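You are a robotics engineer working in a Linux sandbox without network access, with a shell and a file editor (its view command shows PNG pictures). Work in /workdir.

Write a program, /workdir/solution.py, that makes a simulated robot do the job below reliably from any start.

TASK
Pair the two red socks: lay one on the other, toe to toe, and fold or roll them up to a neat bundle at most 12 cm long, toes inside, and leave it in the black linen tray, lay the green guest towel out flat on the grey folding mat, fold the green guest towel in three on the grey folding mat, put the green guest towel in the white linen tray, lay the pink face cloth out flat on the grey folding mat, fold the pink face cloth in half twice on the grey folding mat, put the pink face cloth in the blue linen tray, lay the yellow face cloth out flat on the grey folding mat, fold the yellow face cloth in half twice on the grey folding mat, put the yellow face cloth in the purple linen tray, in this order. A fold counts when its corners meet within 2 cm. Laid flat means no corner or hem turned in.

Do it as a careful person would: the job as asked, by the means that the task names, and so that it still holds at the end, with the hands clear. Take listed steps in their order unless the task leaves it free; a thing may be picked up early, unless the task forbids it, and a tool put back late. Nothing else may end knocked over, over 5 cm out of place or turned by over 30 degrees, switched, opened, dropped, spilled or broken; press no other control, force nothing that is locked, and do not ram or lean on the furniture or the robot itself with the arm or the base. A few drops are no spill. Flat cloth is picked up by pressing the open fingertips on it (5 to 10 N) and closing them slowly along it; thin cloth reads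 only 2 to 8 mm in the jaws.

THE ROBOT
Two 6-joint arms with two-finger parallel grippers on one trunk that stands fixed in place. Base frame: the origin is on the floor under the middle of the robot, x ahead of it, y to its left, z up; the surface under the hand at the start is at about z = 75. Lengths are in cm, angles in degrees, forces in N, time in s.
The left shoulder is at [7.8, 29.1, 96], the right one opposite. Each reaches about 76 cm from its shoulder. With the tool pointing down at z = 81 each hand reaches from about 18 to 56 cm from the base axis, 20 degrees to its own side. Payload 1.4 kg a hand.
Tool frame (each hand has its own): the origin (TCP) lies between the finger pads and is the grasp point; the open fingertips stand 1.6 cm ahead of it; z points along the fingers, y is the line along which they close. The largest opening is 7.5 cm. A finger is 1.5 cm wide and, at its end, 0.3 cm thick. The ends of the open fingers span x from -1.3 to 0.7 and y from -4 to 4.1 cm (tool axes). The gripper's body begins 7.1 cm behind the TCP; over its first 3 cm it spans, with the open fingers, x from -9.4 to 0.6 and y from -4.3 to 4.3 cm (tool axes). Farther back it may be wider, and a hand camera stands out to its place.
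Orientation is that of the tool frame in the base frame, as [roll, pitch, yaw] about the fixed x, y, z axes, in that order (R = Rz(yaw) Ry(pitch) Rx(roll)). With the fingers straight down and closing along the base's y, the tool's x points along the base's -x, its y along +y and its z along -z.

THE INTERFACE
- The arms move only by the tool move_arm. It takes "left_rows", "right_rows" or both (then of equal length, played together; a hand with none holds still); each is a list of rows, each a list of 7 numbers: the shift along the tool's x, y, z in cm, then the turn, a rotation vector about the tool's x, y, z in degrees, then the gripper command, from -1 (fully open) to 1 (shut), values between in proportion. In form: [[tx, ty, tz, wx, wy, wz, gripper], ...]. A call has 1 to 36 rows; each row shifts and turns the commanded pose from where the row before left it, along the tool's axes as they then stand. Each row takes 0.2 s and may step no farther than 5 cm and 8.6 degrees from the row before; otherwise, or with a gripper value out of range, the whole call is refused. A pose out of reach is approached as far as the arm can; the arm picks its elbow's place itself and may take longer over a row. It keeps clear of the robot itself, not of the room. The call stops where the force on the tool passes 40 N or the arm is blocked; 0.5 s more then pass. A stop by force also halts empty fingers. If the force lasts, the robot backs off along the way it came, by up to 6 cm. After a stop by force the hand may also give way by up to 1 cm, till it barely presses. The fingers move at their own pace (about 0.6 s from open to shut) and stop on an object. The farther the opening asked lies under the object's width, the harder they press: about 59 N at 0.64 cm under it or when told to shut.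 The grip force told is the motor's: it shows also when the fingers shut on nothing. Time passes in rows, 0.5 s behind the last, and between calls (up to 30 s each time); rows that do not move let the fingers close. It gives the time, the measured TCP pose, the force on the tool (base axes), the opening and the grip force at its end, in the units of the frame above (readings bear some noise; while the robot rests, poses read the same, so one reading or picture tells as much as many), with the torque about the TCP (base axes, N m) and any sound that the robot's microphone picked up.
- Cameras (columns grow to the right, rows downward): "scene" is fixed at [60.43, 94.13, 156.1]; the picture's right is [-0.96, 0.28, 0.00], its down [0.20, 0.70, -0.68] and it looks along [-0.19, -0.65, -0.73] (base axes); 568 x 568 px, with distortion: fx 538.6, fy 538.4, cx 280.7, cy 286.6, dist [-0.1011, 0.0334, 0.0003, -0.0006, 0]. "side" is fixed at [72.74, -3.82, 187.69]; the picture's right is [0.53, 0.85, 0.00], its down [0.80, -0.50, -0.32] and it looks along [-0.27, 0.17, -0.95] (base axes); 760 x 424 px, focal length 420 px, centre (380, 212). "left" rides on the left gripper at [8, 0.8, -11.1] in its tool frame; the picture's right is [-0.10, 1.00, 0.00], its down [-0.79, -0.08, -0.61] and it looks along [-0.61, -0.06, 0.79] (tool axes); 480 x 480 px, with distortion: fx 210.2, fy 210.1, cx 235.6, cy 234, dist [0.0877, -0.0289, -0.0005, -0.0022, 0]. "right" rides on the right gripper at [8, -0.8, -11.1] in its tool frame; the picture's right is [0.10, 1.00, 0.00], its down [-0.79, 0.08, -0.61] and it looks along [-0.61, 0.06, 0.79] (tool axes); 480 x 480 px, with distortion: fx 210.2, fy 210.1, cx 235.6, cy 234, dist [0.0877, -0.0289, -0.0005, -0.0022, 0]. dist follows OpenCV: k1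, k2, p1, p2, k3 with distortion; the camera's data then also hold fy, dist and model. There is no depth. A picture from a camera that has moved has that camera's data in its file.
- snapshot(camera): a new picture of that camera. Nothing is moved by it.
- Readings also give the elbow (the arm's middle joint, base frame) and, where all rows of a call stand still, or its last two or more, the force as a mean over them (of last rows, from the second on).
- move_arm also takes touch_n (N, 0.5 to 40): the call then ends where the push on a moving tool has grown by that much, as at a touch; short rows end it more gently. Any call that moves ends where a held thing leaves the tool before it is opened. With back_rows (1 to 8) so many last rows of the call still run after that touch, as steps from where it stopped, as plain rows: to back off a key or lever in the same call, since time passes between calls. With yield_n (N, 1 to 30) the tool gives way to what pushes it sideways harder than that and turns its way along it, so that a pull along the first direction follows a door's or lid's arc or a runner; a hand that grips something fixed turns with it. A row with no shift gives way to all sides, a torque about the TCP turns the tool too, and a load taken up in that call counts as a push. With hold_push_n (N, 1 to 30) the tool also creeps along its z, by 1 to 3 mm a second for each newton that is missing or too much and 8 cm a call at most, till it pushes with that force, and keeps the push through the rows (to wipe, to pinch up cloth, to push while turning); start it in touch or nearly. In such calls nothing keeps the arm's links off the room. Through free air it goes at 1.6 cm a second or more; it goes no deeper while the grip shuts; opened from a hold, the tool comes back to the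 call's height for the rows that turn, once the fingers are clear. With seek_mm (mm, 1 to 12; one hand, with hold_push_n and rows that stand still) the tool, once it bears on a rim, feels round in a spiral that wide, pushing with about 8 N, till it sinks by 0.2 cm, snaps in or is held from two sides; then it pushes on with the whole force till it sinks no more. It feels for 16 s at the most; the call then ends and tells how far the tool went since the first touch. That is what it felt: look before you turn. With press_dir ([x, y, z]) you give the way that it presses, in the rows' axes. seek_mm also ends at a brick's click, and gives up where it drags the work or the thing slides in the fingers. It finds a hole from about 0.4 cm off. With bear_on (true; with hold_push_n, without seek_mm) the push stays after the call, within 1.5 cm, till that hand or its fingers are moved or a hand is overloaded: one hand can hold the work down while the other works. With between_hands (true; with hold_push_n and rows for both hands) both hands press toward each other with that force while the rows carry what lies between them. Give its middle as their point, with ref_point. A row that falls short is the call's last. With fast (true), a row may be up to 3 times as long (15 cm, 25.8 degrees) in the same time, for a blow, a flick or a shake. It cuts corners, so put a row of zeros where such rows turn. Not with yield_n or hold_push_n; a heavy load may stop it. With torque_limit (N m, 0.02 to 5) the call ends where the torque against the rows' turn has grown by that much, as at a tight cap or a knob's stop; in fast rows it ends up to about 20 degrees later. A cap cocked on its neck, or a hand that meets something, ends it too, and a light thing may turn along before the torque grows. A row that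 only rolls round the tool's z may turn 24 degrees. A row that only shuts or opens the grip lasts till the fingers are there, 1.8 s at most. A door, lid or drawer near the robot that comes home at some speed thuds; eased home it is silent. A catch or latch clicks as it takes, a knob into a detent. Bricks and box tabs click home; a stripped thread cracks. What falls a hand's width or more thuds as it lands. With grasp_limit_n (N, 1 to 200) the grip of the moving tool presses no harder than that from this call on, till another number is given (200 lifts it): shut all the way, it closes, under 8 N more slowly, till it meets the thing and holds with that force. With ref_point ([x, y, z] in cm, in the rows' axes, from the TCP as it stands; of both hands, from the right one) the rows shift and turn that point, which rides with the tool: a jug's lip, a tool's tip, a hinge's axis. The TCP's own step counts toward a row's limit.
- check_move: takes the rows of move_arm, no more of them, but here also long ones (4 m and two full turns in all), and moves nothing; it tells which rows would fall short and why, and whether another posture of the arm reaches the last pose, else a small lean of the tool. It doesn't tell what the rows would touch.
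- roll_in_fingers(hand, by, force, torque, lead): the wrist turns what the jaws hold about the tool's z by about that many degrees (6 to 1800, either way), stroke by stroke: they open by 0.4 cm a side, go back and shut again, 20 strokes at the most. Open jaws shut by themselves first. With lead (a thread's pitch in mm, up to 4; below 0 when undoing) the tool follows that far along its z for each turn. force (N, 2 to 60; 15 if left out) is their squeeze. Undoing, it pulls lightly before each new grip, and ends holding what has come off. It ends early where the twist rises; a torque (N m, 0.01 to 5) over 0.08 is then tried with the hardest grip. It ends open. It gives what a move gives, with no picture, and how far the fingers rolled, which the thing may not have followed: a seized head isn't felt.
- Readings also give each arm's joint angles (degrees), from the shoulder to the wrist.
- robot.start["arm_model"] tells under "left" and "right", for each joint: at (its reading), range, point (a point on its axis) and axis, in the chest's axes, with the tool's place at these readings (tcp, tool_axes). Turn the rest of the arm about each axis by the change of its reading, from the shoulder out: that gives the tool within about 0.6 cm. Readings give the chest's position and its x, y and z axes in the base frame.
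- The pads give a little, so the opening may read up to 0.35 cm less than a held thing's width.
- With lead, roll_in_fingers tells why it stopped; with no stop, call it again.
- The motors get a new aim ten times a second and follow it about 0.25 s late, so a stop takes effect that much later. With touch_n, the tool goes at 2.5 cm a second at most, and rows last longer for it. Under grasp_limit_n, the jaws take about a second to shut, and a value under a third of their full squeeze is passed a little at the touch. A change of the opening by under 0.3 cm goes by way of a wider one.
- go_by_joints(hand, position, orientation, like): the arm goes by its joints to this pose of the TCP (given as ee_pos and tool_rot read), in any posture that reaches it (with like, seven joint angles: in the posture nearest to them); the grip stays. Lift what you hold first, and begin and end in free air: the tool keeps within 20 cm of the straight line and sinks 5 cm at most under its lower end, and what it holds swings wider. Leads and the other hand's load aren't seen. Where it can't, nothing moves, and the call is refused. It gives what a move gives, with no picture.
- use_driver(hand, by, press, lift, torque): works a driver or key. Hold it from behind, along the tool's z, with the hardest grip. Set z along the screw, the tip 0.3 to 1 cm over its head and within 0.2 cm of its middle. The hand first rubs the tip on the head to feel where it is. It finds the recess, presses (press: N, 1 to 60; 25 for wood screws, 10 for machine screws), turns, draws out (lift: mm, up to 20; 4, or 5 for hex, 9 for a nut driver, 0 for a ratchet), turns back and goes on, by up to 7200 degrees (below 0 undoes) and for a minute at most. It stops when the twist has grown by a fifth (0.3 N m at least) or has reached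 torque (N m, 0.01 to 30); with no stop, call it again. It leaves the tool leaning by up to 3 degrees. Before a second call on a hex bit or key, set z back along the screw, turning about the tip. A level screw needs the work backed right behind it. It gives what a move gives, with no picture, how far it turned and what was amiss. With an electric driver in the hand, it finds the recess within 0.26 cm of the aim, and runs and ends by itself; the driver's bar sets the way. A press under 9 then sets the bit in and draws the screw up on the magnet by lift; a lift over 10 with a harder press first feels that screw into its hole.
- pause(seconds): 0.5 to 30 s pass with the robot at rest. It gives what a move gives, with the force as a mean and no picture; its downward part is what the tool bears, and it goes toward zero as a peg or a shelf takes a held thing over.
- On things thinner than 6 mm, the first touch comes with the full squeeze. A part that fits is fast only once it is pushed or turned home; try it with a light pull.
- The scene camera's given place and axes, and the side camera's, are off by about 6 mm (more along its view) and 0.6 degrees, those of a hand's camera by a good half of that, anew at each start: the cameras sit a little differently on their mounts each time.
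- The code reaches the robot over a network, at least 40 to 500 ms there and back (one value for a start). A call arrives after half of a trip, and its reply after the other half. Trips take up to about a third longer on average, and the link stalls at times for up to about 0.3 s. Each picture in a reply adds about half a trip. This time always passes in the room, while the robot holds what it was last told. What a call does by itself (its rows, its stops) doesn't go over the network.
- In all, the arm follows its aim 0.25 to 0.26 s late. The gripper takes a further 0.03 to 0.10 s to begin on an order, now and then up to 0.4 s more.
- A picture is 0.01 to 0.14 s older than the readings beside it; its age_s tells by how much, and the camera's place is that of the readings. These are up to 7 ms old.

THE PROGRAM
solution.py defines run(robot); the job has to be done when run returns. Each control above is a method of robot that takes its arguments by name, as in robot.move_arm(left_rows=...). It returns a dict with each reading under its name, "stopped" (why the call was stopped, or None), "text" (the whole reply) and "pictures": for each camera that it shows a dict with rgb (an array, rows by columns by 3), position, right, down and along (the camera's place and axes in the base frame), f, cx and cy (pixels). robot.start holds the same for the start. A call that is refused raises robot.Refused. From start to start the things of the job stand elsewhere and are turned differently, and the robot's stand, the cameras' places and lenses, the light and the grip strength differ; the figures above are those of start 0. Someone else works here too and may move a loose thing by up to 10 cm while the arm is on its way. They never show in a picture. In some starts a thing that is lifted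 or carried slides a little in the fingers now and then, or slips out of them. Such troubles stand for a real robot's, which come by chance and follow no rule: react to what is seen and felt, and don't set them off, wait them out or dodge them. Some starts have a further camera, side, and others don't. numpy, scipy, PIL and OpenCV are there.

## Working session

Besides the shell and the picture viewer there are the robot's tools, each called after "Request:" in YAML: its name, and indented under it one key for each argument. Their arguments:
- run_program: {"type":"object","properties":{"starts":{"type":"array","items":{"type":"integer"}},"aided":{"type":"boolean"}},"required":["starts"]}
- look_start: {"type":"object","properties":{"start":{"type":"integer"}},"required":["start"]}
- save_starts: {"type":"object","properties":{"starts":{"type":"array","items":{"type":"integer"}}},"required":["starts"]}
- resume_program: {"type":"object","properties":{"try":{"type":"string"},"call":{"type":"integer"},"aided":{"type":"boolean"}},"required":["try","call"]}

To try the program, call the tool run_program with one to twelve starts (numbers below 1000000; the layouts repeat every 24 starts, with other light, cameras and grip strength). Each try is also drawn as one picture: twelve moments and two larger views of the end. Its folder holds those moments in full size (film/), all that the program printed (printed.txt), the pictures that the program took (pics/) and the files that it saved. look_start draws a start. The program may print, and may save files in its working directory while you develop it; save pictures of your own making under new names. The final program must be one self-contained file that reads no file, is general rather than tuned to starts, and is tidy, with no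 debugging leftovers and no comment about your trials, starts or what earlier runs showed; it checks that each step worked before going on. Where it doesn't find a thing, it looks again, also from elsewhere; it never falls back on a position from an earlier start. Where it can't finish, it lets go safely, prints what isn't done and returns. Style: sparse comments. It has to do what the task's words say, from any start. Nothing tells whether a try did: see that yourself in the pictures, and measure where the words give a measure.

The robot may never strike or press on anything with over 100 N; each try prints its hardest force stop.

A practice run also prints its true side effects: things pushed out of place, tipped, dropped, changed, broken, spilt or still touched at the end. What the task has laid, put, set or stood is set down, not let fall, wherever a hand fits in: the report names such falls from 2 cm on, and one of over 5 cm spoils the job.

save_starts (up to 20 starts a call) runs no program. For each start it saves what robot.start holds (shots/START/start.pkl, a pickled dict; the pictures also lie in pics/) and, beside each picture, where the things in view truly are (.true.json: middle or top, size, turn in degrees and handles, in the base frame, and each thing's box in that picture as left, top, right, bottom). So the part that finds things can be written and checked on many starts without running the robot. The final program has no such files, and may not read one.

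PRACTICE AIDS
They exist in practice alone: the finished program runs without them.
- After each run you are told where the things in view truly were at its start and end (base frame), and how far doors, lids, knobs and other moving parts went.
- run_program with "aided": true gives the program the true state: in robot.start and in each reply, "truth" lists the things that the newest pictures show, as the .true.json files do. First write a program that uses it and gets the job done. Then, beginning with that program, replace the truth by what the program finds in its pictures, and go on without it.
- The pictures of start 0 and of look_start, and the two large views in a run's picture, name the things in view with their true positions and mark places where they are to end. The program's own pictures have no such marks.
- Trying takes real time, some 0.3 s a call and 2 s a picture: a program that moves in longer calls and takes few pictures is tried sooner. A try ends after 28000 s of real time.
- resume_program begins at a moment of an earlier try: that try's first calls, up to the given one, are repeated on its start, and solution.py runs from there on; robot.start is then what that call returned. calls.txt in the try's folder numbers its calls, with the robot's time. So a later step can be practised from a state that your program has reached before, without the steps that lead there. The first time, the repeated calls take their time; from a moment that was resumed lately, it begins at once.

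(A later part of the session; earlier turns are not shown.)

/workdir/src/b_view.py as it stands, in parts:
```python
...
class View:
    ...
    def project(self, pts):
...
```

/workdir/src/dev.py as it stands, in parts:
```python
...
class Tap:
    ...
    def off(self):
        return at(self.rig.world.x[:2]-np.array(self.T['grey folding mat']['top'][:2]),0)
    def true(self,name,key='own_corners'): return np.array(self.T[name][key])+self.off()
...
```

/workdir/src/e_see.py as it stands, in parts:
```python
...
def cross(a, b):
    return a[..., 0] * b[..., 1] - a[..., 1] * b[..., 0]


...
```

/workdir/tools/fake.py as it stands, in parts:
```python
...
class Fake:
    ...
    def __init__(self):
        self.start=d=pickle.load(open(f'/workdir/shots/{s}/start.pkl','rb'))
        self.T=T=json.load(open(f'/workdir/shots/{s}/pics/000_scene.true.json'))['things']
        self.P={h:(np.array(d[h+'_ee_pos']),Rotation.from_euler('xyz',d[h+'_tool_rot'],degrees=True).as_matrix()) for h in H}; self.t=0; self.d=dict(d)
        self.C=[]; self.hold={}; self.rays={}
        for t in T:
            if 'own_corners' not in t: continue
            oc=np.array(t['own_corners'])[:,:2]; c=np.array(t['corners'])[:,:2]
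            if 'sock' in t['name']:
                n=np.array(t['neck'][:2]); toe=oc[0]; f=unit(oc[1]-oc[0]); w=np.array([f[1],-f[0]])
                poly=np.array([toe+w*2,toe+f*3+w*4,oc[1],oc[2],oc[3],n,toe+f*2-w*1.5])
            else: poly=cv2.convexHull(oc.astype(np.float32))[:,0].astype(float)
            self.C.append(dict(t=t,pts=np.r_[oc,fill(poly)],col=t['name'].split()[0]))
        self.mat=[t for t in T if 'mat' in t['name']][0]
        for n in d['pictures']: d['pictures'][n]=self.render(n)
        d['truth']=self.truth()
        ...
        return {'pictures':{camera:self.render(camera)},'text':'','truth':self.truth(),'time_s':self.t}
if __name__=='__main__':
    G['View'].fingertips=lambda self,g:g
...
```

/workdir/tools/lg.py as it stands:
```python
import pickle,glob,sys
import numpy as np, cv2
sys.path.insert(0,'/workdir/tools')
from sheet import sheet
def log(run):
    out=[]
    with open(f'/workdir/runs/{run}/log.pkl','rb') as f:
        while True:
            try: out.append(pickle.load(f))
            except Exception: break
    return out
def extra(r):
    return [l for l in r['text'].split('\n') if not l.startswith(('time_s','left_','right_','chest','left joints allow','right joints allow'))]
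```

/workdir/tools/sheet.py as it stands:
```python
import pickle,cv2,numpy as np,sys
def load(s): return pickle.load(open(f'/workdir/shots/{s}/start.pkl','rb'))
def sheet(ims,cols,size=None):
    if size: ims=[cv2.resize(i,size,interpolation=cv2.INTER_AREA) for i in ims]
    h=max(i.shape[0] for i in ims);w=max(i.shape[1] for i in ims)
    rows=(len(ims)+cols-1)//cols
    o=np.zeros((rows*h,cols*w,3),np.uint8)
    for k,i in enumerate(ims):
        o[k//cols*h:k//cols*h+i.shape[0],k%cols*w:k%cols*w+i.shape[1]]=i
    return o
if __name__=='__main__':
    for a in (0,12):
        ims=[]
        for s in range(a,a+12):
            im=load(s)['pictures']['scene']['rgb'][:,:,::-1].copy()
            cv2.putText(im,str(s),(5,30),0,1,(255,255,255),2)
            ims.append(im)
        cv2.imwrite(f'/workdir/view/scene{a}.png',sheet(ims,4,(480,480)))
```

```bash
cd /workdir
cat > tools/vs.py <<'E'
"""vs.py COLS SIZE globs...: sheet of kept views; TOP=half (cm) draws them from above around the outline"""
import pickle,glob,sys,cv2,numpy as np,os
sys.path.insert(0,'/workdir/tools')
from sheet import sheet
G={}
exec(''.join(open(f'/workdir/src/{n}.py').read()+'\n' for n in 'a_base b_view c_world d_rig e_see'.split()),G)
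def lv(f): return pickle.load(open(f,'rb'))
def mkview(d):
    v=G['View'](d['name'],dict(rgb=d['rgb'],position=d['pos'],right=d['R'][:,0],down=d['R'][:,1],along=d['R'][:,2],f=d['K'][0,0],fy=d['K'][1,1],cx=d['K'][0,2],cy=d['K'][1,2],dist=d['dist']))
    v.free=np.unpackbits(d['free'])[:v.free.size].reshape(v.free.shape).astype(np.float32)
    if d.get('cast') is not None: v.ch[...,:2]-=d['cast']
    return v
def top(views,centre,half,size,z=75.7):
    g=np.indices((size,size)).transpose(1,2,0)*(2*half/(size-1)); grid=G['raised'](centre+half-g,z)
    out=np.zeros((size,size,3),np.uint8); best=np.zeros((size,size))
    for v in views:
        uv=v.project(grid); w=(G['sample'](np.ones_like(v.free),uv)>0.99)*(0.01+(G['sample'](v.free,uv)>0.99))*(v.K[0,0]*(v.pos[2]-z)/((grid-v.pos)**2).sum(-1))
        im=cv2.remap(v.rgb,uv.astype(np.float32),None,cv2.INTER_CUBIC); m=w>best; out[m]=im[m][:,::-1]; best=np.maximum(best,w)
    return out,lambda p:tuple(np.round((centre+half-np.array(p)[:2])[::-1]*(size-1)/(2*half)).astype(int).tolist())
def pic(f,size=None,half=None):
    d=lv(f)
    if half and d['pts']:
        P=np.concatenate(d['pts']); c=(P.max(0)+P.min(0))/2
        im,px=top([mkview(v) for v in d['views']],c,half,size)
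        if os.environ.get('GAM'): im=(255*(im/255.)**0.6).astype(np.uint8)
        col=os.path.basename(f)[4:-4]
        if 'grey folding mat' in d['T'] and not os.environ.get('PLAIN'):
            off=d['mat'][:2]-np.array(d['T']['grey folding mat']['top'][:2])
            for n,t in d['T'].items():
                if n.startswith(col) and 'own_corners' in t:
                    for k,p in enumerate(t['own_corners']): cv2.circle(im,px(np.array(p[:2])+off),3,[(255,0,0),(0,0,0),(255,255,255),(255,0,255)][k],1)
    else:
        im=d['views'][0]['rgb'][:,:,::-1].copy()
        if d['views'][0]['name']!='scene': im=im[::-1,::-1].copy()
        if size: im=cv2.resize(im,(size,size),interpolation=cv2.INTER_AREA)
    cv2.putText(im,f.split('/')[-3].split('_start')[-1]+' '+os.path.basename(f)[:-4]+' #%d'%d['n'],(4,14),0,0.45,(0,255,255),1)
    return im
if __name__=='__main__':
    fs=[f for p in sys.argv[3:] for f in sorted(glob.glob('/workdir/runs/'+p+('' if p.endswith('.pkl') else '.pkl')))]
    cv2.imwrite('/workdir/view/a.png',sheet([pic(f,int(sys.argv[2]),float(os.environ.get('TOP',0))) for f in fs],int(sys.argv[1]))); print(len(fs))
E
cut -c1-260 runs/007_start0/say.txt
```

```text
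[#0 0/0] SOCKS {'bite': 2.6,'opening': 4.2,'folds': 2,'arc': 0.9,'lift': 'soft','swap': 1}
[#4 4/9] socks [[[19.7,-8.3],[30.2,2.7],[27.8,18.2]],[[38.1,-3.4],[47.5,8.9],[43.5,24.0]]]
[#6 7/15] close left [-0.3,-0.1] 0.009999999776482582 yaw/lean 8.29 0.0
[#7 7/17] close right [-0.6,0.0] 0.009999999776482582 yaw/lean -26.93 14.0
[#8 10/22] down [27.5,17.7,75.5] [-0.1,0.5,8.8] [20.1,-7.8,75.7] [0.9,-0.8,6.5]
[#9 13/38] shut [27.5,17.2,75.5] [0.1,0.2,7.3] 0.21 59.1 [20.2,-7.2,75.7] [1.4,-0.7,6.9] 0.21 59.5
[#13 22/94] paired 1.05 [[-1.1,-2.7],[1.1,-0.1],[0.4,1.2],[-1.1,0.4],[-0.2,0.5]]
[#15 24/98] close left [0.0,-0.1] 0.0 yaw/lean -35.61 0.0
[#16 26/105] down [38.4,-3.0,75.9] [-1.7,2.4,3.1]
[#17 29/133] shut [38.6,-2.6,75.8] [1.0,0.6,6.0] 0.33 59.2
[#18 32/190] over [-0.0,-0.2,-0.0] [-0.3,-0.7,0.3] 0.32
[#24 39/265] sockfold True [7.3,14.1,7.0,16.3] [[[44.3,20.9,77.2],[49.4,7.4,76.8],[45.5,22.6,76.0],[41.4,21.8,76.9],[44.2,11.4,76.6]],[[44.2,19.1,77.4],[49.6,6.8,75.8],[45.9,23.8,75.7],[40.3,22.2,76.0],[43.3,9.8,77.2]]] 77.8 78.2
[#26 41/270] close left [0.8,0.0] 0.0 yaw/lean 13.9 0.0
[#27 44/282] down [48.1,6.9,76.1] [3.2,-0.7,5.8]
[#28 46/320] shut [47.6,7.5,76.0] [-0.3,1.0,6.7] 0.22 58.7
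[#29 49/357] over [0.2,-0.2,-0.2] [0.3,0.2,2.3] 0.22
[#33 53/401] sockfold True [6.5,9.1,8.1,8.5] [[[45.2,21.1,76.9],[46.0,19.9,79.5],[45.9,22.3,75.9],[41.7,21.6,76.9],[42.9,15.4,77.5]],[[45.0,18.8,77.1],[45.9,18.6,79.6],[46.3,23.3,75.6],[40.7,21.9,75.9],[40.9,17.5,76.7]]] 79.5 80.1
[#35 56/407] close left [0.1,-0.1] 0.009999999776482582 yaw/lean -76.1 0.0
[#36 58/420] down [44.7,17.7,75.7] [-0.5,-0.5,6.5]
[#37 61/479]    ! stopped in row 6 (left hand): the held thing left the tool; the commanded pose is now the measured one
[#37 61/479] shut [43.7,17.7,75.7] [-1.0,-0.5,7.6] 2.8 1.3
[#38 66/563] tray 1.2 66.23 [0.2,0.1,0.7] 2.76 [2.9,0.9,0.4]
[#42 71/602] stowed [10.0,7.7,11.0,7.3] [-0.7,-0.1] [[[65.7,40.5,76.5],[64.4,38.4,79.0],[66.1,41.4,75.5],[67.6,37.2,75.5],[70.4,37.7,78.2]],[[66.3,39.9,77.2],[65.7,38.0,79.8],[68.0,41.5,75.5],[71.6,38.2,75.5],[69.8,37.3,75.9]]]
[#42 71/602] LINEN green guest towel
[#45 73/609]    true [[64.8,26.9,75.3],[71.5,18.8,75.7],[54.8,8.6,75.4],[66.7,24.7,80.6]] 0.22 82.5
[#45 73/609] flat? [25.3,15.1,20.9,13.9] 5.5 19.07 25.38
[#45 73/609]    cand [(0.58,0.2)]
[#45 73/609] hold left [57.5,9.9] 202.63 0.0
[#47 76/614] close left [0.0,0.1] 0.009999999776482582 yaw/lean -55.37 21.0
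[#48 78/619] down [56.2,9.0,75.7] [-1.9,1.2,2.2]
[#49 81/629] shut [56.9,8.7,75.5] [-1.9,0.7,5.9] 0.25 36.7
[#55 93/675]    true [[54.7,23.4,75.3],[30.2,18.7,76.2],[23.4,-11.6,76.2],[23.0,13.1,75.6]] 0.56 78.4
[#55 93/675] flat? [45.6,19.9,45.6,19.9] 11.55 5.64 8.39
[#55 93/675]    cand [(0.41,0.2),(0.46,0.4),(0.46,0.3),(0.53,0.3)]
[#55 93/675] hold left [33.2,17.5] 154.0 -29.0 right [24.5,-8.9] 251.51 -16.51
[#57 96/681] close left [0.0,-0.1] 0.0 yaw/lean 54.0 0.0
[#58 96/683] close right [0.0,0.1] 0.0 yaw/lean -18.49 14.0
[#59 99/687] down [31.8,18.3,75.6] [0.4,1.8,7.1] [23.8,-10.4,75.8] [1.9,-2.7,9.4]
[#60 102/699] shut [32.4,17.9,75.6] [0.3,0.7,7.3] 0.36 43.9 [24.0,-9.7,75.8] [1.8,0.2,7.2] 0.26 58.6
[#62 109/729] taut stopped in row 8 (right hand): the force on the tool changed by as much as was asked; the commanded pose now lies on the row's line,as far along as the tool got 37.08 [1.9,-2.0,0.8] [-1.4,0.7,-0.6] 0.33 0.26
[#62 109/729]    true [[52.2,28.8,80.0],[50.0,24.9,101.6],[50.2,-12.0,102.0],[48.3,10.3,90.5]] 0.22 102.0
[#68 118/760]    true [[49.0,28.7,75.9],[23.9,26.0,76.1],[25.6,-11.1,76.5],[32.8,10.5,75.6]] 0.49 78.4
[#68 118/760] flat? [46.0,20.5,46.1,21.2] 17.82 6.05 10.18
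[#68 118/760]    cand [(0.07,0.3),(0.5,0.3),(0.37,0.3)]
[#68 118/760] hold left [26.8,24.7] 153.01 -28.01 right [26.1,-8.5] 260.11 -25.11
[#70 121/766] close left [0.0,-0.1] 0.0 yaw/lean 53.01 0.0
[#71 121/768] close right [0.0,0.3] 0.0 yaw/lean -9.89 7.0
[#72 124/773] down [25.1,25.7,75.5] [-1.0,2.4,10.3] [25.6,-10.1,75.7] [1.6,-2.2,10.0]
[#73 127/786] shut [25.6,25.3,75.6] [1.0,0.4,7.3] 0.36 45.6 [25.7,-9.6,75.7] [1.2,0.0,7.8] 0.25 59.0
[#75 132/810] taut stopped in row 5 (right hand): the force on the tool changed by as much as was asked; the commanded pose now lies on the row's line,as far along as the tool got 36.54 [-0.5,-0.9,-0.8] [-1.1,1.1,-0.6] 0.34 0.25
[#75 132/810]    true [[52.4,29.1,80.3],[49.9,25.2,101.6],[50.4,-10.9,101.4],[49.7,10.5,90.3]] 0.19 102.2
[#81 142/839]    true [[48.8,28.9,75.9],[24.0,25.6,76.1],[26.2,-11.5,75.6],[35.8,10.7,75.6]] 0.48 78.2
[#81 142/839] flat? [45.9,20.1,45.9,21.3] 17.64 5.87 9.74
[#81 142/839]    cand [(0.05,0.1),(0.51,0.2),(0.37,0.2)]
[#81 142/839] hold left [26.9,24.4] 155.79 -30.79 right [27.5,-8.9] 243.48 -8.48
[#83 145/845] close left [0.0,-0.1] 0.0 yaw/lean 55.79 0.0
[#84 145/847] close right [0.0,0.1] 0.0 yaw/lean -26.52 0.0
[#85 148/851] down [25.6,25.2,75.6] [-0.2,2.4,8.8] [26.5,-10.5,75.7] [-0.2,-3.8,13.6]
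[#86 155/880] shut [26.0,24.8,75.6] [0.9,0.5,7.5] 0.38 48.3 [26.8,-10.0,75.8] [1.3,-0.4,7.8] 0.01 6.6
[#89 159/892]    true [[48.8,28.9,75.9],[23.9,25.8,76.4],[26.2,-11.4,75.6],[35.7,10.8,75.6]] 0.49 78.0
[#89 159/892] flat? [46.2,20.5,46.2,21.9] 17.91 6.18 10.26
[#89 159/892]    cand [(0.05,0.3),(0.17,2.4),(0.52,0.5),(0.44,0.2)]
[#89 159/892] hold left [26.5,24.5] 151.38 -26.38 right [26.7,-8.7] 254.54 -19.54
[#91 162/896] close left [-0.1,-0.1] 0.07000000029802322 yaw/lean 51.38 0.0
[#92 162/899] close right [0.0,0.1] 0.0 yaw/lean -15.46 7.0
[#93 165/903] down [25.0,25.4,75.6] [0.2,2.0,6.1] [26.3,-9.9,75.8] [0.6,-2.5,8.6]
[#94 168/915] shut [25.6,24.9,75.6] [1.1,0.0,6.9] 0.38 58.5 [26.5,-9.6,75.7] [1.4,-0.5,6.9] 0.0 45.3
[#97 172/926]    true [[48.9,28.9,75.9],[23.8,25.8,76.1],[26.2,-11.0,75.6],[35.7,10.8,75.6]] 0.5 78.1
[#97 172/926] flat? [45.9,20.6,45.9,21.8] 17.75 5.9 10.33
[#97 172/926]    cand [(0.05,0.3),(0.47,0.2),(0.36,0.1)]
[#97 172/926] hold left [26.4,24.4] 150.26 -25.26 right [26.6,-8.3] 262.42 -27.42
[#99 175/931] close left [-0.1,-0.1] 0.05999999865889549 yaw/lean 50.26 0.0
[#100 175/933] close right [0.0,0.1] 0.0 yaw/lean -7.58 7.0
[#101 178/939] down [25.0,25.2,75.6] [0.0,2.6,9.6] [26.4,-9.7,75.8] [2.0,-2.8,12.0]
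[#102 185/970] shut [25.6,24.8,75.6] [1.2,-0.1,7.8] 0.41 42.2 [26.4,-9.3,75.7] [2.1,0.5,7.7] 0.0 10.8
[#107 191/988]    true [[48.8,28.9,75.9],[23.7,26.0,76.0],[25.8,-10.8,75.7],[35.6,10.8,75.6]] 0.49 78.1
[#107 191/988] flat? [45.7,21.0,45.7,21.7] 18.04 5.68 10.37
[#107 191/988]    cand [(0.05,0.3),(0.51,0.4),(0.42,0.2)]
[#107 191/988] hold left [26.3,24.3] 150.78 -25.78 right [26.3,-8.1] 262.93 -27.93
[#109 194/993] close left [0.0,0.1] 0.0 yaw/lean 60.78 0.0
[#110 194/996] close right [0.0,0.3] 0.009999999776482582 yaw/lean -7.07 7.0
[#111 197/1002] down [24.7,25.5,75.5] [-1.2,1.6,9.5] [26.0,-9.7,75.8] [0.8,-1.5,9.6]
[#112 204/1031] shut [25.4,25.1,75.5] [1.0,0.2,7.6] 0.42 44.9 [26.0,-9.3,75.7] [1.6,0.6,7.6] 0.0 9.1
[#115 208/1044]    try: job()
         ~~~^^
  File "solution.py",line 1309,in <lambda>
    for job in [lambda:socks(tap,f)]+[lambda L=L:linen_job(tap,f,L) for L in LINENS[k:]+LINENS[:k]]:
                                                 ~~~~~~~~~^^^^^^^^^
  File "solution.py",line 1272,in linen_job
    o=f.lay_out(L); q=o.quad(); C=lambda:tap.true(L.name)
  File "solution.py",line 1070,in lay_out
    raise Failed(f"the {linen.name} won't lie flat")
<run_path>.Failed: the green guest towel won't lie flat

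[#116 211/1048]    ! left hand out of reach,approached as far as the arm can: row 4 (row 4: joint 4 at its end (1 is at the shoulder); short by 1.3 cm and 0.0 degrees)
[#116 211/1048] LINEN pink face cloth
[#119 213/1055]    true [[25.0,-19.1,76.2],[28.4,-26.5,75.3],[23.5,-33.9,75.7],[28.3,-17.9,75.8]] 0.31 81.1
[#119 213/1055] flat? [16.9,11.7,16.9,11.0] 1.36 14.01 20.1
[#119 213/1055]    cand [(0.56,0.2),(0.28,10.1),(0.52,8.3),(0.05,0.9),(0.4,0.4)]
[#119 213/1055] hold left [27.9,-20.7] 155.64 -30.64 right [26.1,-32.1] 214.59 20.41
[#121 217/1064] close left [-0.1,-0.3] 0.029999999329447746 yaw/lean 45.64 14.0
[#122 217/1068] close right [-0.6,0.0] 0.0 yaw/lean -35.41 7.0
[#123 220/1075] down [26.2,-20.3,76.5] [1.6,1.9,9.0] [24.4,-33.6,75.4] [0.1,0.2,-0.1]
[#124 232/1138] shut [26.5,-20.9,76.4] [1.7,1.0,8.0] 0.24 25.8 [24.5,-33.2,75.2] [1.5,-0.3,7.5] 0.33 11.0
[#126 239/1173] taut stopped in row 6 (left hand): the force on the tool changed by as much as was asked; the commanded pose now lies on the row's line,as far along as the tool got 19.24 [0.2,-1.6,0.2] [-1.8,0.7,-2.3] 0.23 0.31
[#126 239/1173]    true [[53.5,11.3,77.8],[55.2,-11.7,80.2],[50.2,-9.7,101.4],[51.8,11.8,99.5]] 0.16 101.5
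[#132 248/1210]    true [[51.9,11.4,75.6],[48.1,-12.9,76.3],[24.7,-9.5,77.3],[29.6,12.5,77.4]] 0.95 79.2
[#132 248/1210] flat? [24.4,22.2,25.1,22.6] 1.57 2.8 0.78
[#132 248/1210]    cand [(0.57,0.6),(0.52,0.5),(0.59,0.2),(0.22,1.5)]
[#132 248/1210] hold left [49.5,9.7] 397.97 -92.97 right [46.6,-10.8] 306.36 108.64
[#134 251/1216] close left [-0.1,-0.1] 0.0 yaw/lean -42.03 7.0
[#135 251/1219] close right [0.0,0.1] 0.0 yaw/lean 16.36 0.0
[#136 254/1223] down [50.4,11.0,75.8] [0.0,0.1,4.4] [47.3,-12.5,75.7] [0.1,-0.4,1.4]
[#137 257/1234] shut [49.8,10.5,75.7] [-0.7,-0.9,7.4] 0.25 43.3 [47.0,-11.8,75.5] [1.0,1.8,6.8] 0.28 39.6
[#139 264/1269] taut stopped in row 3 (left hand): the force on the tool changed by as much as was asked; the commanded pose now lies on the row's line,as far along as the tool got 22.12 [-0.9,0.0,-1.0] [0.6,0.4,-0.1] 0.16 0.24
[#139 264/1269]    true [[51.3,9.4,100.3],[50.2,-11.0,101.9],[51.9,-11.1,78.9],[56.1,12.4,80.2]] 0.17 102.2
[#145 275/1309]    true [[25.2,11.2,77.6],[24.8,-11.1,77.0],[48.8,-11.3,75.6],[48.9,13.1,76.6]] 0.95 79.0
[#145 275/1309] flat? [23.0,24.2,22.4,25.3] 1.51 2.59 -1.78
[#145 275/1309]    cand [(0.58,0.6),(0.45,0.2),(0.62,0.7),(0.23,1.3)]
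[#145 275/1310] hold left [47.3,11.5] 403.01 -98.01 right [46.9,-9.1] 313.5 101.5
[#147 278/1316] close left [-0.1,-0.1] 0.0 yaw/lean -26.99 7.0
[#148 278/1318] close right [0.0,0.1] 0.0 yaw/lean 33.5 7.0
[#149 281/1322] down [47.9,13.0,75.8] [-0.6,0.4,4.1] [47.9,-10.6,75.6] [0.6,0.3,4.1]
[#150 284/1333] shut [47.5,12.3,75.7] [-0.3,-1.3,7.3] 0.26 37.1 [47.6,-9.9,75.5] [-0.8,0.7,7.2] 0.2 59.5
[#152 290/1366] taut stopped in row 3 (left hand): the force on the tool changed by as much as was asked; the commanded pose now lies on the row's line,as far along as the tool got 22.14 [-0.3,-0.1,-0.6] [-0.7,0.9,-0.9] 0.26 0.2
[#152 290/1366]    true [[50.5,10.6,78.1],[49.7,-13.4,79.0],[50.7,-10.6,100.5],[50.4,10.5,101.3]] 0.14 101.3
[#158 302/1410]    true [[49.2,10.9,76.4],[48.4,-13.5,75.6],[24.5,-11.2,76.5],[26.3,11.5,77.9]] 0.95 78.7
[#158 302/1410] flat? [24.7,22.9,24.9,22.0] 1.27 3.02 -0.86
[#158 302/1410]    cand [(0.45,0.9),(0.52,0.3),(0.57,0.5),(0.43,0.7)]
[#158 302/1410] hold left [29.1,9.5] 133.74 -8.74 right [27.8,-10.4] 208.35 26.65
[#160 305/1417] close left [0.1,0.3] 0.0 yaw/lean 33.74 0.0
[#161 305/1419] close right [-0.1,0.3] 0.0 yaw/lean -51.65 0.0
[#162 308/1426] down [28.0,11.3,76.2] [2.6,4.0,26.4] [26.1,-11.3,75.7] [0.7,0.7,3.7]
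[#163 312/1443] shut [28.4,10.8,76.4] [1.2,0.3,8.4] 0.25 57.7 [26.8,-10.6,75.5] [0.8,-0.8,7.2] 0.31 58.1
[#165 317/1469] taut stopped in row 4 (right hand): the force on the tool changed by as much as was asked; the commanded pose now lies on the row's line,as far along as the tool got 23.12 [-1.4,-1.1,-0.2] [0.7,1.7,-0.4] 0.24 0.26
[#165 317/1469]    true [[52.2,10.8,79.1],[54.0,-13.4,80.3],[48.8,-10.9,101.7],[49.2,10.4,102.5]] 0.19 102.5
[#170 327/1501] ^^^^^^^^^^^^^^^^
  File "solution.py",line 842,in survey
    views.append(self.view_over(focus))
                 ~~~~~~~~~~~~~~^^^^^^^
  File "solution.py",line 819,in view_over
    return self.look(hand,tips=self.looks[hand] < 3 and self.gap(hand) > 7.3)
           ~~~~~~~~~^^^^^^^^^^^^^^^^^^^^^^^^^^^^^^^^^^^^^^^^^^^^^^^^^^^^^^^^^^
  File "solution.py",line 472,in look
    return self.view_of(name,self.robot.snapshot(camera=name)["pictures"][name],**options)
                              ~~~~~~~~~~~~~~~~~~~^^^^^^^^^^^^^
  File "solution.py",line 1174,in call
    if time.time()-self.t0>self.cap: raise TimeUp()
                                     ^^^^^^^^^^^^^^
<run_path>.TimeUp
```

```bash
cd /workdir; ls runs/007_start0/v | tr '\n' ' '; TOP=25 python3 tools/vs.py 6 300 '007_start0/v/*green' '007_start0/v/*pink' '007_start2/v/*yellow'  '007_start2/v/*green'
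```

```text
001_red.pkl 002_close.pkl 003_close.pkl 004_red.pkl 005_close.pkl 006_extra.pkl 007_red.pkl 008_close.pkl 009_extra.pkl 010_red.pkl 011_close.pkl 012_extra.pkl 013_red.pkl 014_green.pkl 015_close.pkl 016_green.pkl 017_close.pkl 018_close.pkl 019_green.pkl 020_close.pkl 021_close.pkl 022_green.pkl 023_close.pkl 024_close.pkl 025_green.pkl 026_close.pkl 027_close.pkl 028_green.pkl 029_close.pkl 030_close.pkl 031_green.pkl 032_close.pkl 033_close.pkl 034_green.pkl 035_pink.pkl 036_close.pkl 037_close.pkl 038_pink.pkl 039_close.pkl 040_close.pkl 041_pink.pkl 042_close.pkl 043_close.pkl 044_pink.pkl 045_close.pkl 046_close.pkl 23
```

View /workdir/view/a.png

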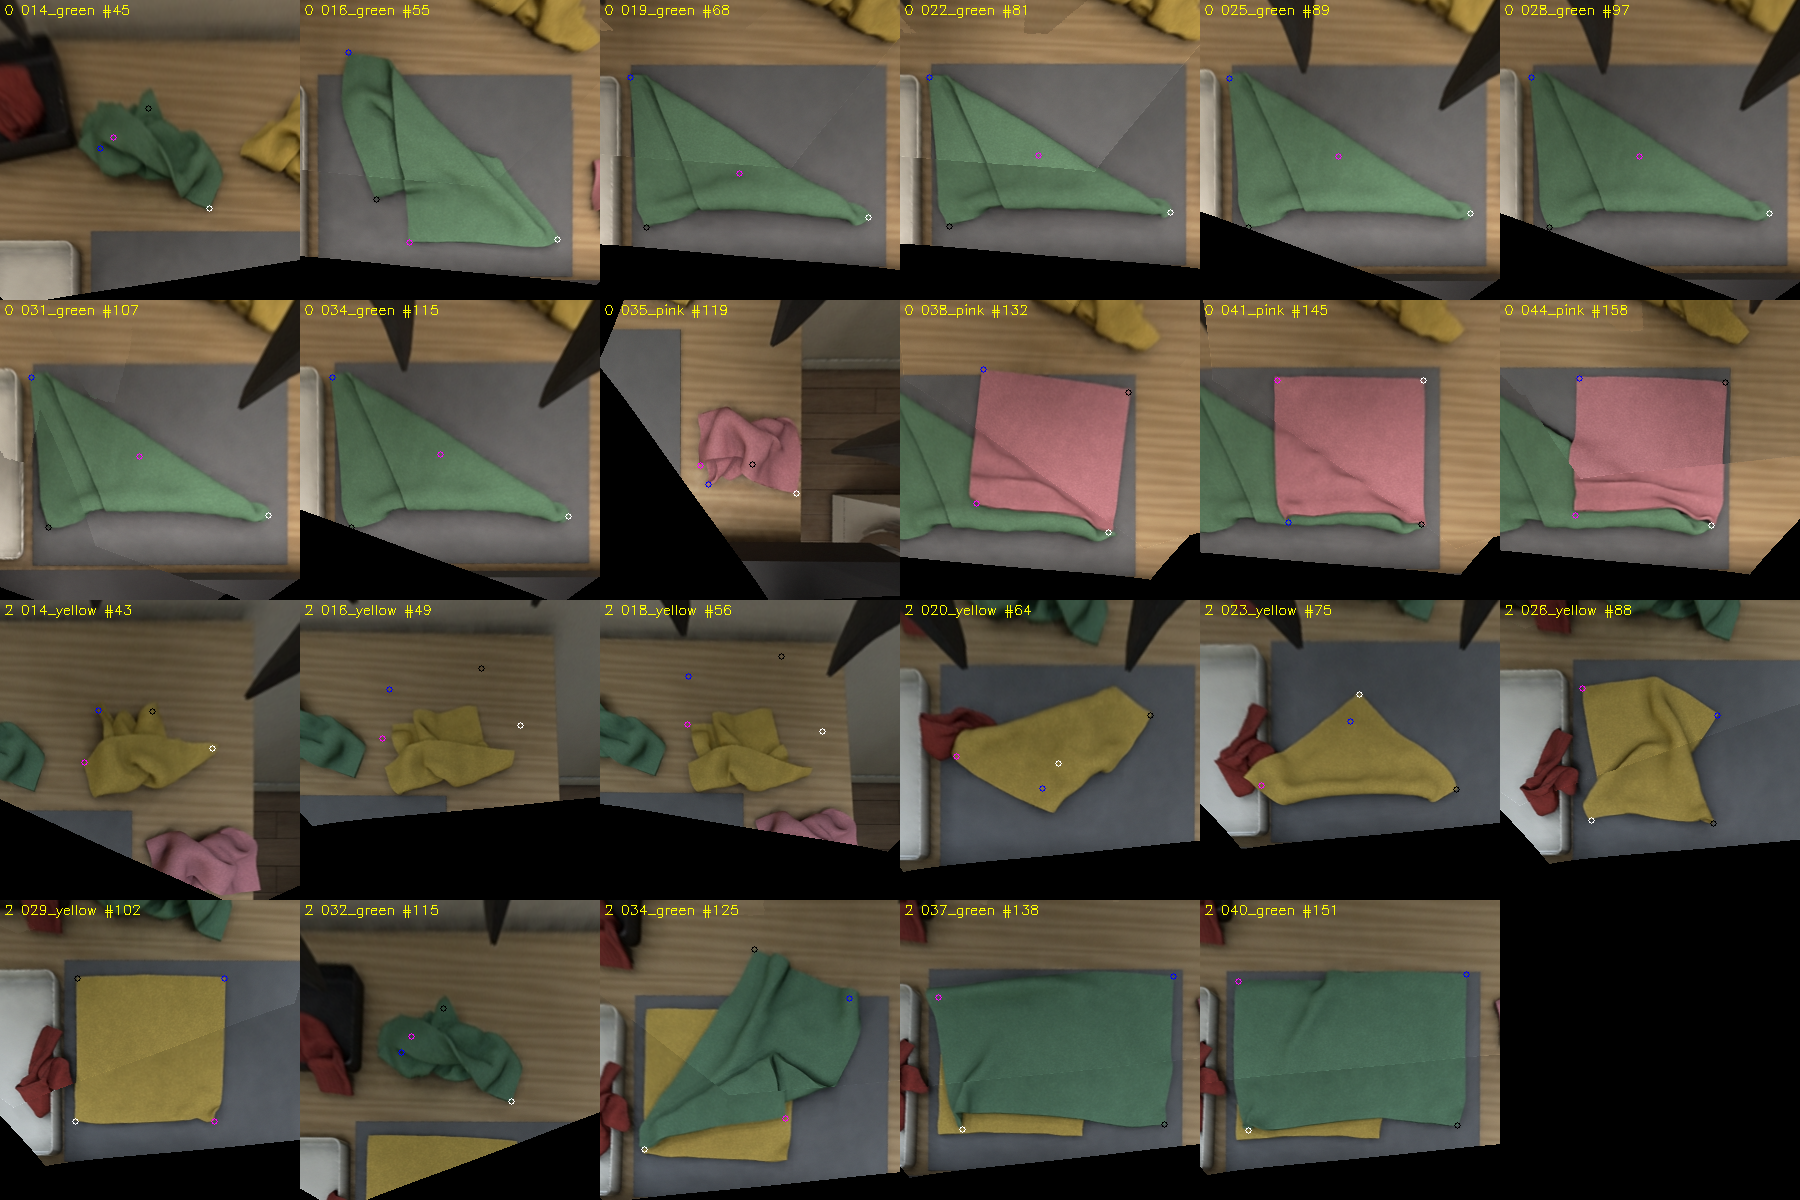

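```bash
cd /workdir; python3 - <<'E'
import sys,glob,pickle,numpy as np
sys.path.insert(0,'tools')
for s in [0,1,2,4,5,6,7,8,12,13,15,17]:
    fs=sorted(glob.glob(f'runs/007_start{s}/v/*.pkl')); M=np.array([pickle.load(open(f,'rb'))['mat'] for f in fs])
    print(s,M[0].round(1),'range',np.ptp(M,axis=0).round(1))
E
sed -n '/LINEN yellow/,/#64/p' runs/007_start2/say.txt | cut -c1-200; grep -h "   !" runs/007_start*/say.txt | cut -d'!' -f2 | cut -c1-150 | sed 's/[0-9.]\+/N/g' | sort | uniq -c | sort -rn | head -20
```

```text
0 [34.4  7.3 -0.1] range [0.2 0.2 0.3]
1 [33.5  2.1  0.2] range [0.6 0.6 0.9]
2 [ 33.3 -17.6   0.1] range [0.8 0.4 0.4]
4 [34.1 -8.   0.4] range [0.5 0.5 0.5]
5 [34.6 17.1 -0.3] range [0.4 0.5 0.9]
6 [34.   2.  -0.1] range [0.4 0.3 0.8]
7 [32.6 -7.9  0. ] range [0.6 0.2 0.5]
8 [35.2 -8.2  0.2] range [0.4 0.8 0.5]
12 [34.5 12.2  0.1] range [0.2 0.3 0.8]
13 [34.5  2.1  0.3] range [0.2 0.5 0.4]
15 [34.6 11.7 -0.2] range [0.3 0.1 0.4]
17 [ 34.5 -27.6  -0.2] range [0.4 0.2 0.3]
[#40 65/601] LINEN yellow face cloth
[#43 68/608]    true [[66.4,-33.6,77.5],[66.2,-42.6,76.5],[60.1,-52.6,76.8],[57.7,-31.2,75.3]] 0.32 80.1
[#43 68/608] flat? [14.6,22.3,11.8,20.2] 6.92 13.2 17.92
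[#43 68/608]    cand [(0.06,0.9),(0.39,1.6),(0.05,1.3),(0.07,0.4),(0.53,5.9)]
[#43 68/608] hold right [56.9,-34.2] 81.66 0.0
[#45 70/614] close right [3.0,1.2] 0.05000000074505806 yaw/lean 3.66 7.0
[#46 72/621]    ! right hand out of reach,approached as far as the arm can: row 1 (row 1: the arm can't take that pose from this posture; short by 1.4 cm and 2.0 degrees)
[#49 75/627]    true [[63.2,-29.3,75.3],[66.8,-44.7,75.3],[57.2,-51.2,77.3],[55.0,-28.1,75.3]] 0.42 79.0
[#49 75/627] flat? [13.0,20.5,11.6,19.1] 5.62 13.43 11.1
[#49 75/627]    cand [(0.28,4.6),(0.51,6.4),(0.5,2.7),(0.45,9.6)]
[#49 75/627] hold right [51.3,-47.6] 297.2 0.0
[#51 76/631] close right [3.0,0.4] 0.07999999821186066 yaw/lean 15.2 7.0
[#52 78/636] down [56.3,-49.6,78.2] [1.3,-1.0,34.4]
[#53 81/650]    ! stops so far: 1,the hardest at 40 N | stopped in row 5 (right hand): the force on the tool passed its limit at 40 N (the readings are from after the stop); the commanded pose is now 
[#53 81/650] shut [52.5,-48.3,75.2] [-19.6,8.1,8.9] 0.0 13.2
[#54 83/656]    ! stops so far: 2,the hardest at 40 N | stopped in row 4 (right hand): the force on the tool passed its limit at 40 N (the readings are from after the stop); the commanded pose is now 
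[#55 84/660]    ! stops so far: 2,the hardest at 40 N
[#56 84/662]    true [[63.2,-29.3,75.3],[66.7,-44.7,75.3],[54.0,-51.6,77.1],[55.2,-29.0,75.5]] 0.44 79.2
[#56 84/662] flat? [11.3,20.1,13.3,18.8] 5.82 13.67 10.42
[#56 84/662]    cand [(0.48,9.0),(0.56,0.7),(0.48,11.2)]
[#56 84/662] hold right [53.3,-32.1] 51.5 0.0
[#57 86/664]    ! stops so far: 2,the hardest at 40 N
[#58 86/666] close right [1.2,0.6] 0.09000000357627869 yaw/lean -38.5 0.0
[#59 88/671]    ! stops so far: 2,the hardest at 40 N
[#59 88/671] down [55.1,-29.8,76.0] [-1.2,-0.2,10.1]
[#60 91/683]    ! stops so far: 2,the hardest at 40 N
[#60 91/683] shut [54.1,-30.0,75.5] [0.5,-1.2,7.2] 0.41 46.7
[#61 96/705]    ! stops so far: 2,the hardest at 40 N
[#62 97/715]    ! stops so far: 2,the hardest at 40 N
[#63 99/718]    ! stops so far: 2,the hardest at 40 N
[#64 99/720]    true [[28.8,-13.7,75.6],[41.0,-31.7,76.1],[33.1,-16.3,75.6],[34.2,0.8,76.6]] 0.59 78.1
    105  stops so far: N,the hardest at N N
    101  stops so far: N
      7  stopped in row N (left hand): the held thing left the tool; the commanded pose is now the measured one
      4  right hand out of reach,approached as far as the arm can: row N (row N: the arm would meet the other arm; short by N cm and N degrees)
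      3  stops so far: N,the hardest at N N | stopped in row N (left hand): the force on the tool passed its limit at N N (the readings are from after the 
      3  left hand out of reach,approached as far as the arm can: row N (row N: the arm would meet the other arm; short by N cm and N degrees)
      3  left hand out of reach,approached as far as the arm can: row N (row N: the arm is stretched; short by N cm and N degrees) | stops so far: N
      2  the right forearm leant on something,up to N N
      2  stops so far: N,the hardest at N N | stopped in row N (right hand): the force on the tool passed its limit at N N (the readings are from after the 
      2  stopped in row N (right hand): the held thing left the tool; the commanded pose is now the measured one
      2  right hand out of reach,approached as far as the arm can: row N (row N: the arm can't take that pose from this posture; short by N cm and N degre
      2  left hand out of reach,approached as far as the arm can: row N (row N: the arm would meet the other arm; short by N cm and N degrees) | right han
      2  left hand out of reach,approached as far as the arm can: row N (row N: joint N at its end (N is at the shoulder); short by N cm and N degrees)
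      1  stops so far: N | stopped in row N (left hand): the arm was blocked (arm near the other arm); the commanded pose is now the measured one
      1  right hand out of reach,approached as far as the arm can: row N (row N: the arm would meet the robot's body; short by N cm and N degrees)
      1  right hand out of reach,approached as far as the arm can: row N (row N: the arm is stretched; short by N cm and N degrees) | stops so far: N,the 
      1  right hand out of reach,approached as far as the arm can: row N (row N: joint N at its end (N is at the shoulder); short by N cm and N degrees) |
      1  right hand out of reach,approached as far as the arm can: row N (row N: joint N at its end (N is at the shoulder); short by N cm and N degrees)
      1  left hand out of reach,approached as far as the arm can: row N (row N: the arm would meet the other arm; short by N cm and N degrees) | the right
      1  left hand out of reach,approached as far as the arm can: row N (row N: the arm would meet the other arm; short by N cm and N degrees) | stops so 
```

```bash
cd /workdir; GAM=1 PLAIN=1 TOP=24 python3 tools/vs.py 3 600 '007_start0/v/016*' '007_start0/v/019*' '007_start0/v/022*'
```

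```text
3
```

View /workdir/view/a.png

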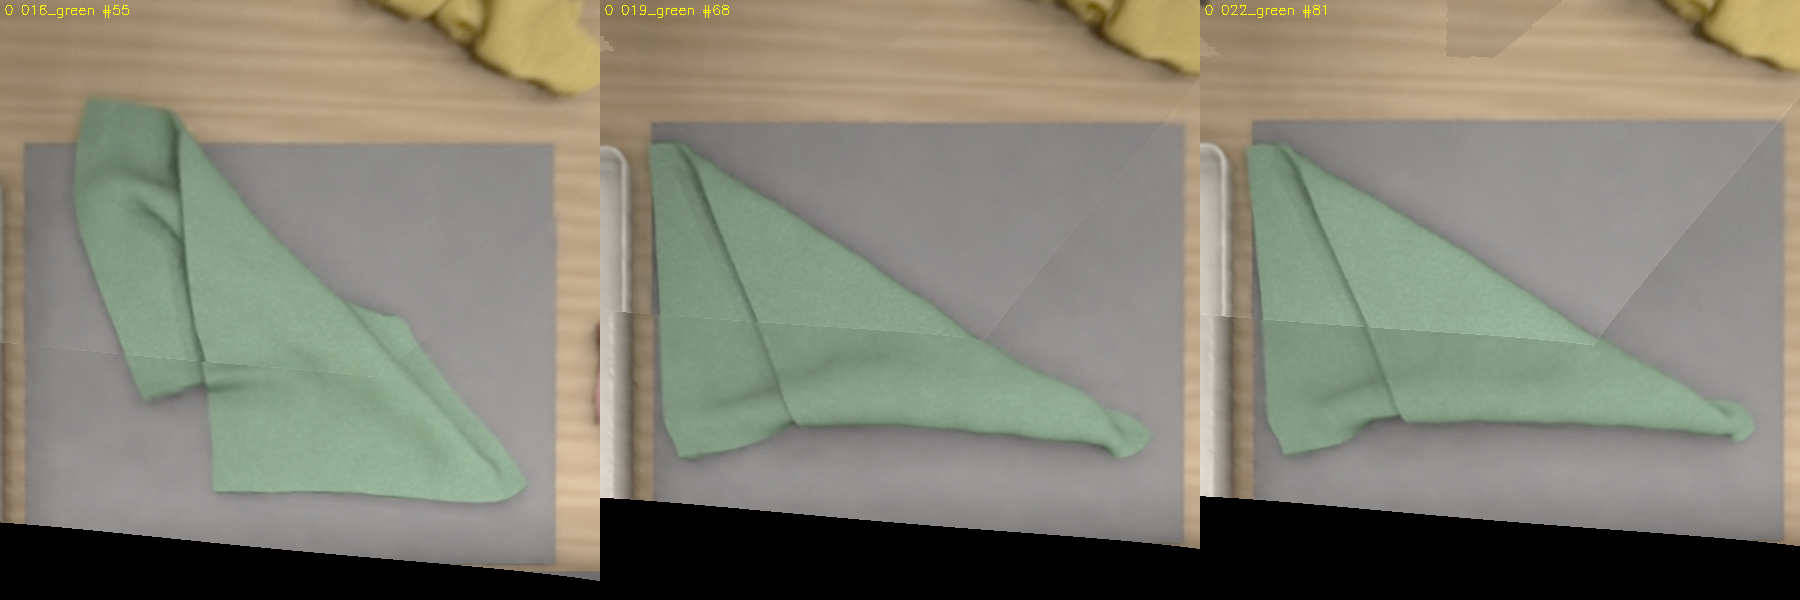

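```bash
cd /workdir; python3 - <<'E'
import sys,glob,pickle,numpy as np
sys.path.insert(0,'tools')
from lg import log
from vs import G,lv
from scipy.spatial.transform import Rotation
np.set_printoptions(precision=1,suppress=True,linewidth=200)
L=log('007_start2')
for f in sorted(glob.glob('runs/007_start2/v/0[01]*.pkl'))[9:20]:
    d=lv(f); v=d['views'][-1]; h=v['name']
    if h=='scene': continue
    r=[x[2] for x in L[:d['n']] if x[0]=='move_arm'][-1]
    p=np.array(r[h+'_ee_pos']); R=Rotation.from_euler('xyz',r[h+'_tool_rot'],degrees=True).as_matrix()
    cam=p+R@[8,0.8*G['SIDE'][h],-11.1]; al=R@[-.61,-.06*G['SIDE'][h],.79]
    print(f[-14:],d['n'],h,'dpos',v['pos']-cam,'dang',np.degrees(np.cross(al,v['R'][:,2])),v.get('edges'),np.array(r[h+'_joint angles']))
E
grep -H "leant\|blocked\|passed its limit" runs/007_start*/say.txt | sed 's/stops so far: [0-9]*,the hardest at [0-9]* N//; s/(the readings.*//; s/runs.007_//; s/.say.txt//' | cut -c1-210
```

```text
/v/010_red.pkl 31 right dpos [-0.2 -1.  -0.1] dang [-1.6  1.3 -1.4] [23  3 21 20] [42.9 11.   0.  84.8 76.7 91.8 43.6]
/011_close.pkl 33 left dpos [-0.5 -0.7  0.7] dang [3.7 0.4 2.9] [21  0  0  6] [47.1 34.7  0.  95.8 48.1 89.3 48.8]
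/012_extra.pkl 37 left dpos [-1.1 -0.8  0.6] dang [2.2 0.7 3.7] [0 0 0 0] [15.1 71.9  0.  36.8 42.  81.  -6.6]
/v/013_red.pkl 40 left dpos [-1.2 -0.6  0.7] dang [1.8 0.1 3.5] [ 1  0  0 23] [19.5 26.   0.  61.  64.8 91.4 -2. ]
014_yellow.pkl 43 right dpos [-0.9 -0.1  0.1] dang [ 0.8  3.  -0.9] [ 0  0  6 12] [-6.  33.7  0.  45.6 79.8 95.6 24.1]
/015_close.pkl 45 right dpos [-0.4 -0.1  0.2] dang [-0.7  3.4 -0.2] [0 0 0 0] [-3.2 76.3  0.  18.7 73.5 87.6 -5.5]
016_yellow.pkl 49 right dpos [-0.7  0.   0.4] dang [-0.3  4.  -0.1] [0 0 2 0] [-17.6  31.2   0.   50.6  75.8  82.2 -15.1]
/017_close.pkl 51 right dpos [-0.3  0.4  0.2] dang [-0.5  3.9  0.9] [0 0 5 9] [-22.2  61.4   0.   48.3  59.2  83.  -35.7]
018_yellow.pkl 56 right dpos [-0.7  0.   0.3] dang [ 0.2  3.9 -0.6] [0 0 6 0] [-12.2  31.3   0.   56.1  76.5  88.6   4. ]
/019_close.pkl 58 right dpos [-1.1 -0.1 -0.4] dang [ 0.1  3.5 -1.6] [ 0  0  7 12] [-4.9 68.1  0.  35.2 70.5 88.5 34.8]
start13:[#111 234/1352]    !  | stopped in row 17 (left hand): the force on the tool passed its limit at 46 N 
start17:[#163 285/1408] pinch blocked 1.81
start2:[#53 81/650]    !  | stopped in row 5 (right hand): the force on the tool passed its limit at 40 N 
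start2:[#54 83/656]    !  | stopped in row 4 (right hand): the force on the tool passed its limit at 40 N 
start2:[#72 119/891]    !  | stopped in row 13 (left hand): the force on the tool passed its limit at 43 N 
start6:[#59 98/737] pinch blocked 0.5
start6:[#60 100/740]    ! the right forearm leant on something,up to 11 N
start6:[#64 106/752] pinch blocked 0.5
start6:[#65 108/756]    ! the right forearm leant on something,up to 14 N
start6:[#69 114/767] pinch blocked 1.46
start6:[#74 123/782] pinch blocked 1.3
start6:[#79 131/797]    ! left hand out of reach,approached as far as the arm can: row 8 (row 8: the arm would meet the other arm; short by 2.8 cm and 2.0 degrees) | the right forearm leant on something,up to 2
start6:[#79 131/797] pinch blocked 0.48
start6:[#84 139/812] pinch blocked 1.3
start7:[#159 299/1370]    !  | stopped in row 12 (left hand): the force on the tool passed its limit at 52 N 
start8:[#127 204/1067]    ! stops so far: 1 | stopped in row 2 (left hand): the arm was blocked (arm near the other arm); the commanded pose is now the measured one
```

```bash
cd /workdir; python3 tools/vs.py 4 420 '007_start2/v/01[4-7]*'
```

```text
4
```

View /workdir/view/a.png

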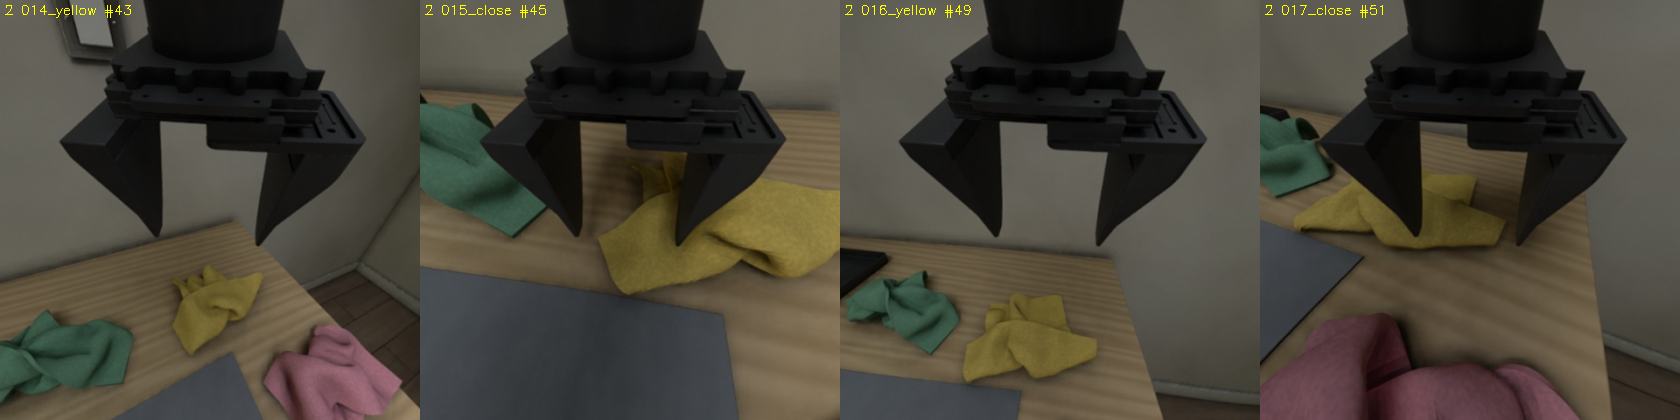

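```bash
cd /workdir; python3 - <<'E'
import sys,glob,pickle,numpy as np
sys.path.insert(0,'tools')
from lg import log
from vs import G,lv
from scipy.spatial.transform import Rotation
np.set_printoptions(precision=1,suppress=True,linewidth=200)
L=log('007_start2'); h='right'
for i in range(40,60):
    n,kw,r,t=L[i]
    if n=='move_arm': print(i+1,r['time_s'],len(kw.get('right_rows',[])),kw.get('fast'),np.array(r[h+'_ee_pos']),np.array(r[h+'_tool_rot']),np.array(r[h+'_joint angles']),np.array(r[h+'_contact_force']),np.array(r[h+'_wrist_torque']).round(1))
    else: print(i+1,n,kw,r.get('time_s'),r.get(h+'_ee_pos'))
print(L[48][2]['text'][:600])
E
ls runs/007_start2/pics | sed -n '18,32p' | tr '\n' ' '
```

```text
41 snapshot {'camera': 'scene'} None None
42 67.8 6 True [ 50.2 -34.5 104.5] [176.2  21.3 148.1] [-6.  33.7  0.  45.6 79.8 95.6 24.1] [-2.8  0.8 -2.1] [ 0. -0. -0.]
43 snapshot {'camera': 'right'} None None
44 69.9 3 True [ 59.  -32.7  81.7] [ 178.8   11.7 -177.6] [-3.2 76.3  0.  18.7 73.5 87.6 -5.5] [-1.1 -0.5  0.9] [-0.  0.  0.]
45 snapshot {'camera': 'right'} None None
46 71.7 4 None [ 60.4 -31.9  83.4] [ 178.9   15.5 -177.3] [-2.4 76.8  0.  13.8 74.  87.5 -4.9] [ 0.4 -0.1 -1.5] [0. 0. 0.]
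47 73.2 4 None [ 61.5 -32.   92.1] [ 179.6   25.5 -177.1] [-2.5 60.   0.  28.9 65.7 87.3 -4.9] [-2.4  0.3 -0.4] [ 0. -0.  0.]
48 74.6 3 True [ 48.6 -42.4 104.2] [178.7  23.6 178.8] [-17.6  31.2   0.   50.6  75.8  82.2 -15.1] [ 2.7 -0.5  1.7] [ 0. -0. -0.]
49 snapshot {'camera': 'right'} None None
50 76.3 3 True [ 53.4 -49.9  81.6] [-179.1   13.1 -165.8] [-22.2  61.4   0.   48.3  59.2  83.  -35.7] [-2.4  0.4  0.5] [ 0.  0. -0.]
51 snapshot {'camera': 'right'} None None
52 78.2 4 None [ 57.4 -50.4  80.2] [-176.5   14.9 -164.9] [-20.8  78.9   0.   17.1  69.9  84.2 -34.7] [ 1.3 -1.  34.4] [ 0.2 -0.1 -0.1]
53 81.2 6 None [ 53.7 -49.1  76.9] [ 177.9    7.  -166.1] [-20.9  78.5   0.   25.1  71.8  84.3 -34.7] [-24.1   9.8   6.3] [-0.  0. -0.]
54 82.9 4 None [ 52.8 -48.8  77.1] [ 176.6    5.1 -166.2] [-20.9  78.4   0.   25.3  74.1  84.3 -34.7] [ 1.8 -1.  -0.7] [ 0.  0. -0.]
55 84.2 3 True [ 47.5 -38.3 101.4] [177.5  16.  163.7] [-12.2  31.3   0.   56.1  76.5  88.6   4. ] [ 0.7 -0.1  0.8] [-0. -0.  0.]
56 snapshot {'camera': 'right'} None None
57 86.0 3 True [ 56.8 -31.4  81.8] [175.3   4.2 140.2] [-4.9 68.1  0.  35.2 70.5 88.5 34.8] [-3.4  0.4  0. ] [ 0. -0.  0.]
58 snapshot {'camera': 'right'} None None
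59 87.9 4 None [ 56.8 -30.1  78.1] [176.6   1.5 140.6] [-3.7 76.9  0.  26.3 73.6 88.1 35.8] [-1.2 -0.2 10.1] [-0.2  0.1  0.1]
60 90.6 6 None [ 55.8 -30.2  77.6] [178.2  -0.2 140.3] [-3.8 76.7  0.  28.3 74.2 88.4 35.9] [ 1.1 -2.5  8. ] [-0.2  0.1 -0. ]
taken
016_right.png 018_right.json 018_right.png 024_right.json 024_right.png 027_right.json 027_right.png 030_right.json 030_right.png 035_right.json 035_right.png 038_right.json 038_right.png 041_left.json 041_left.png 
```

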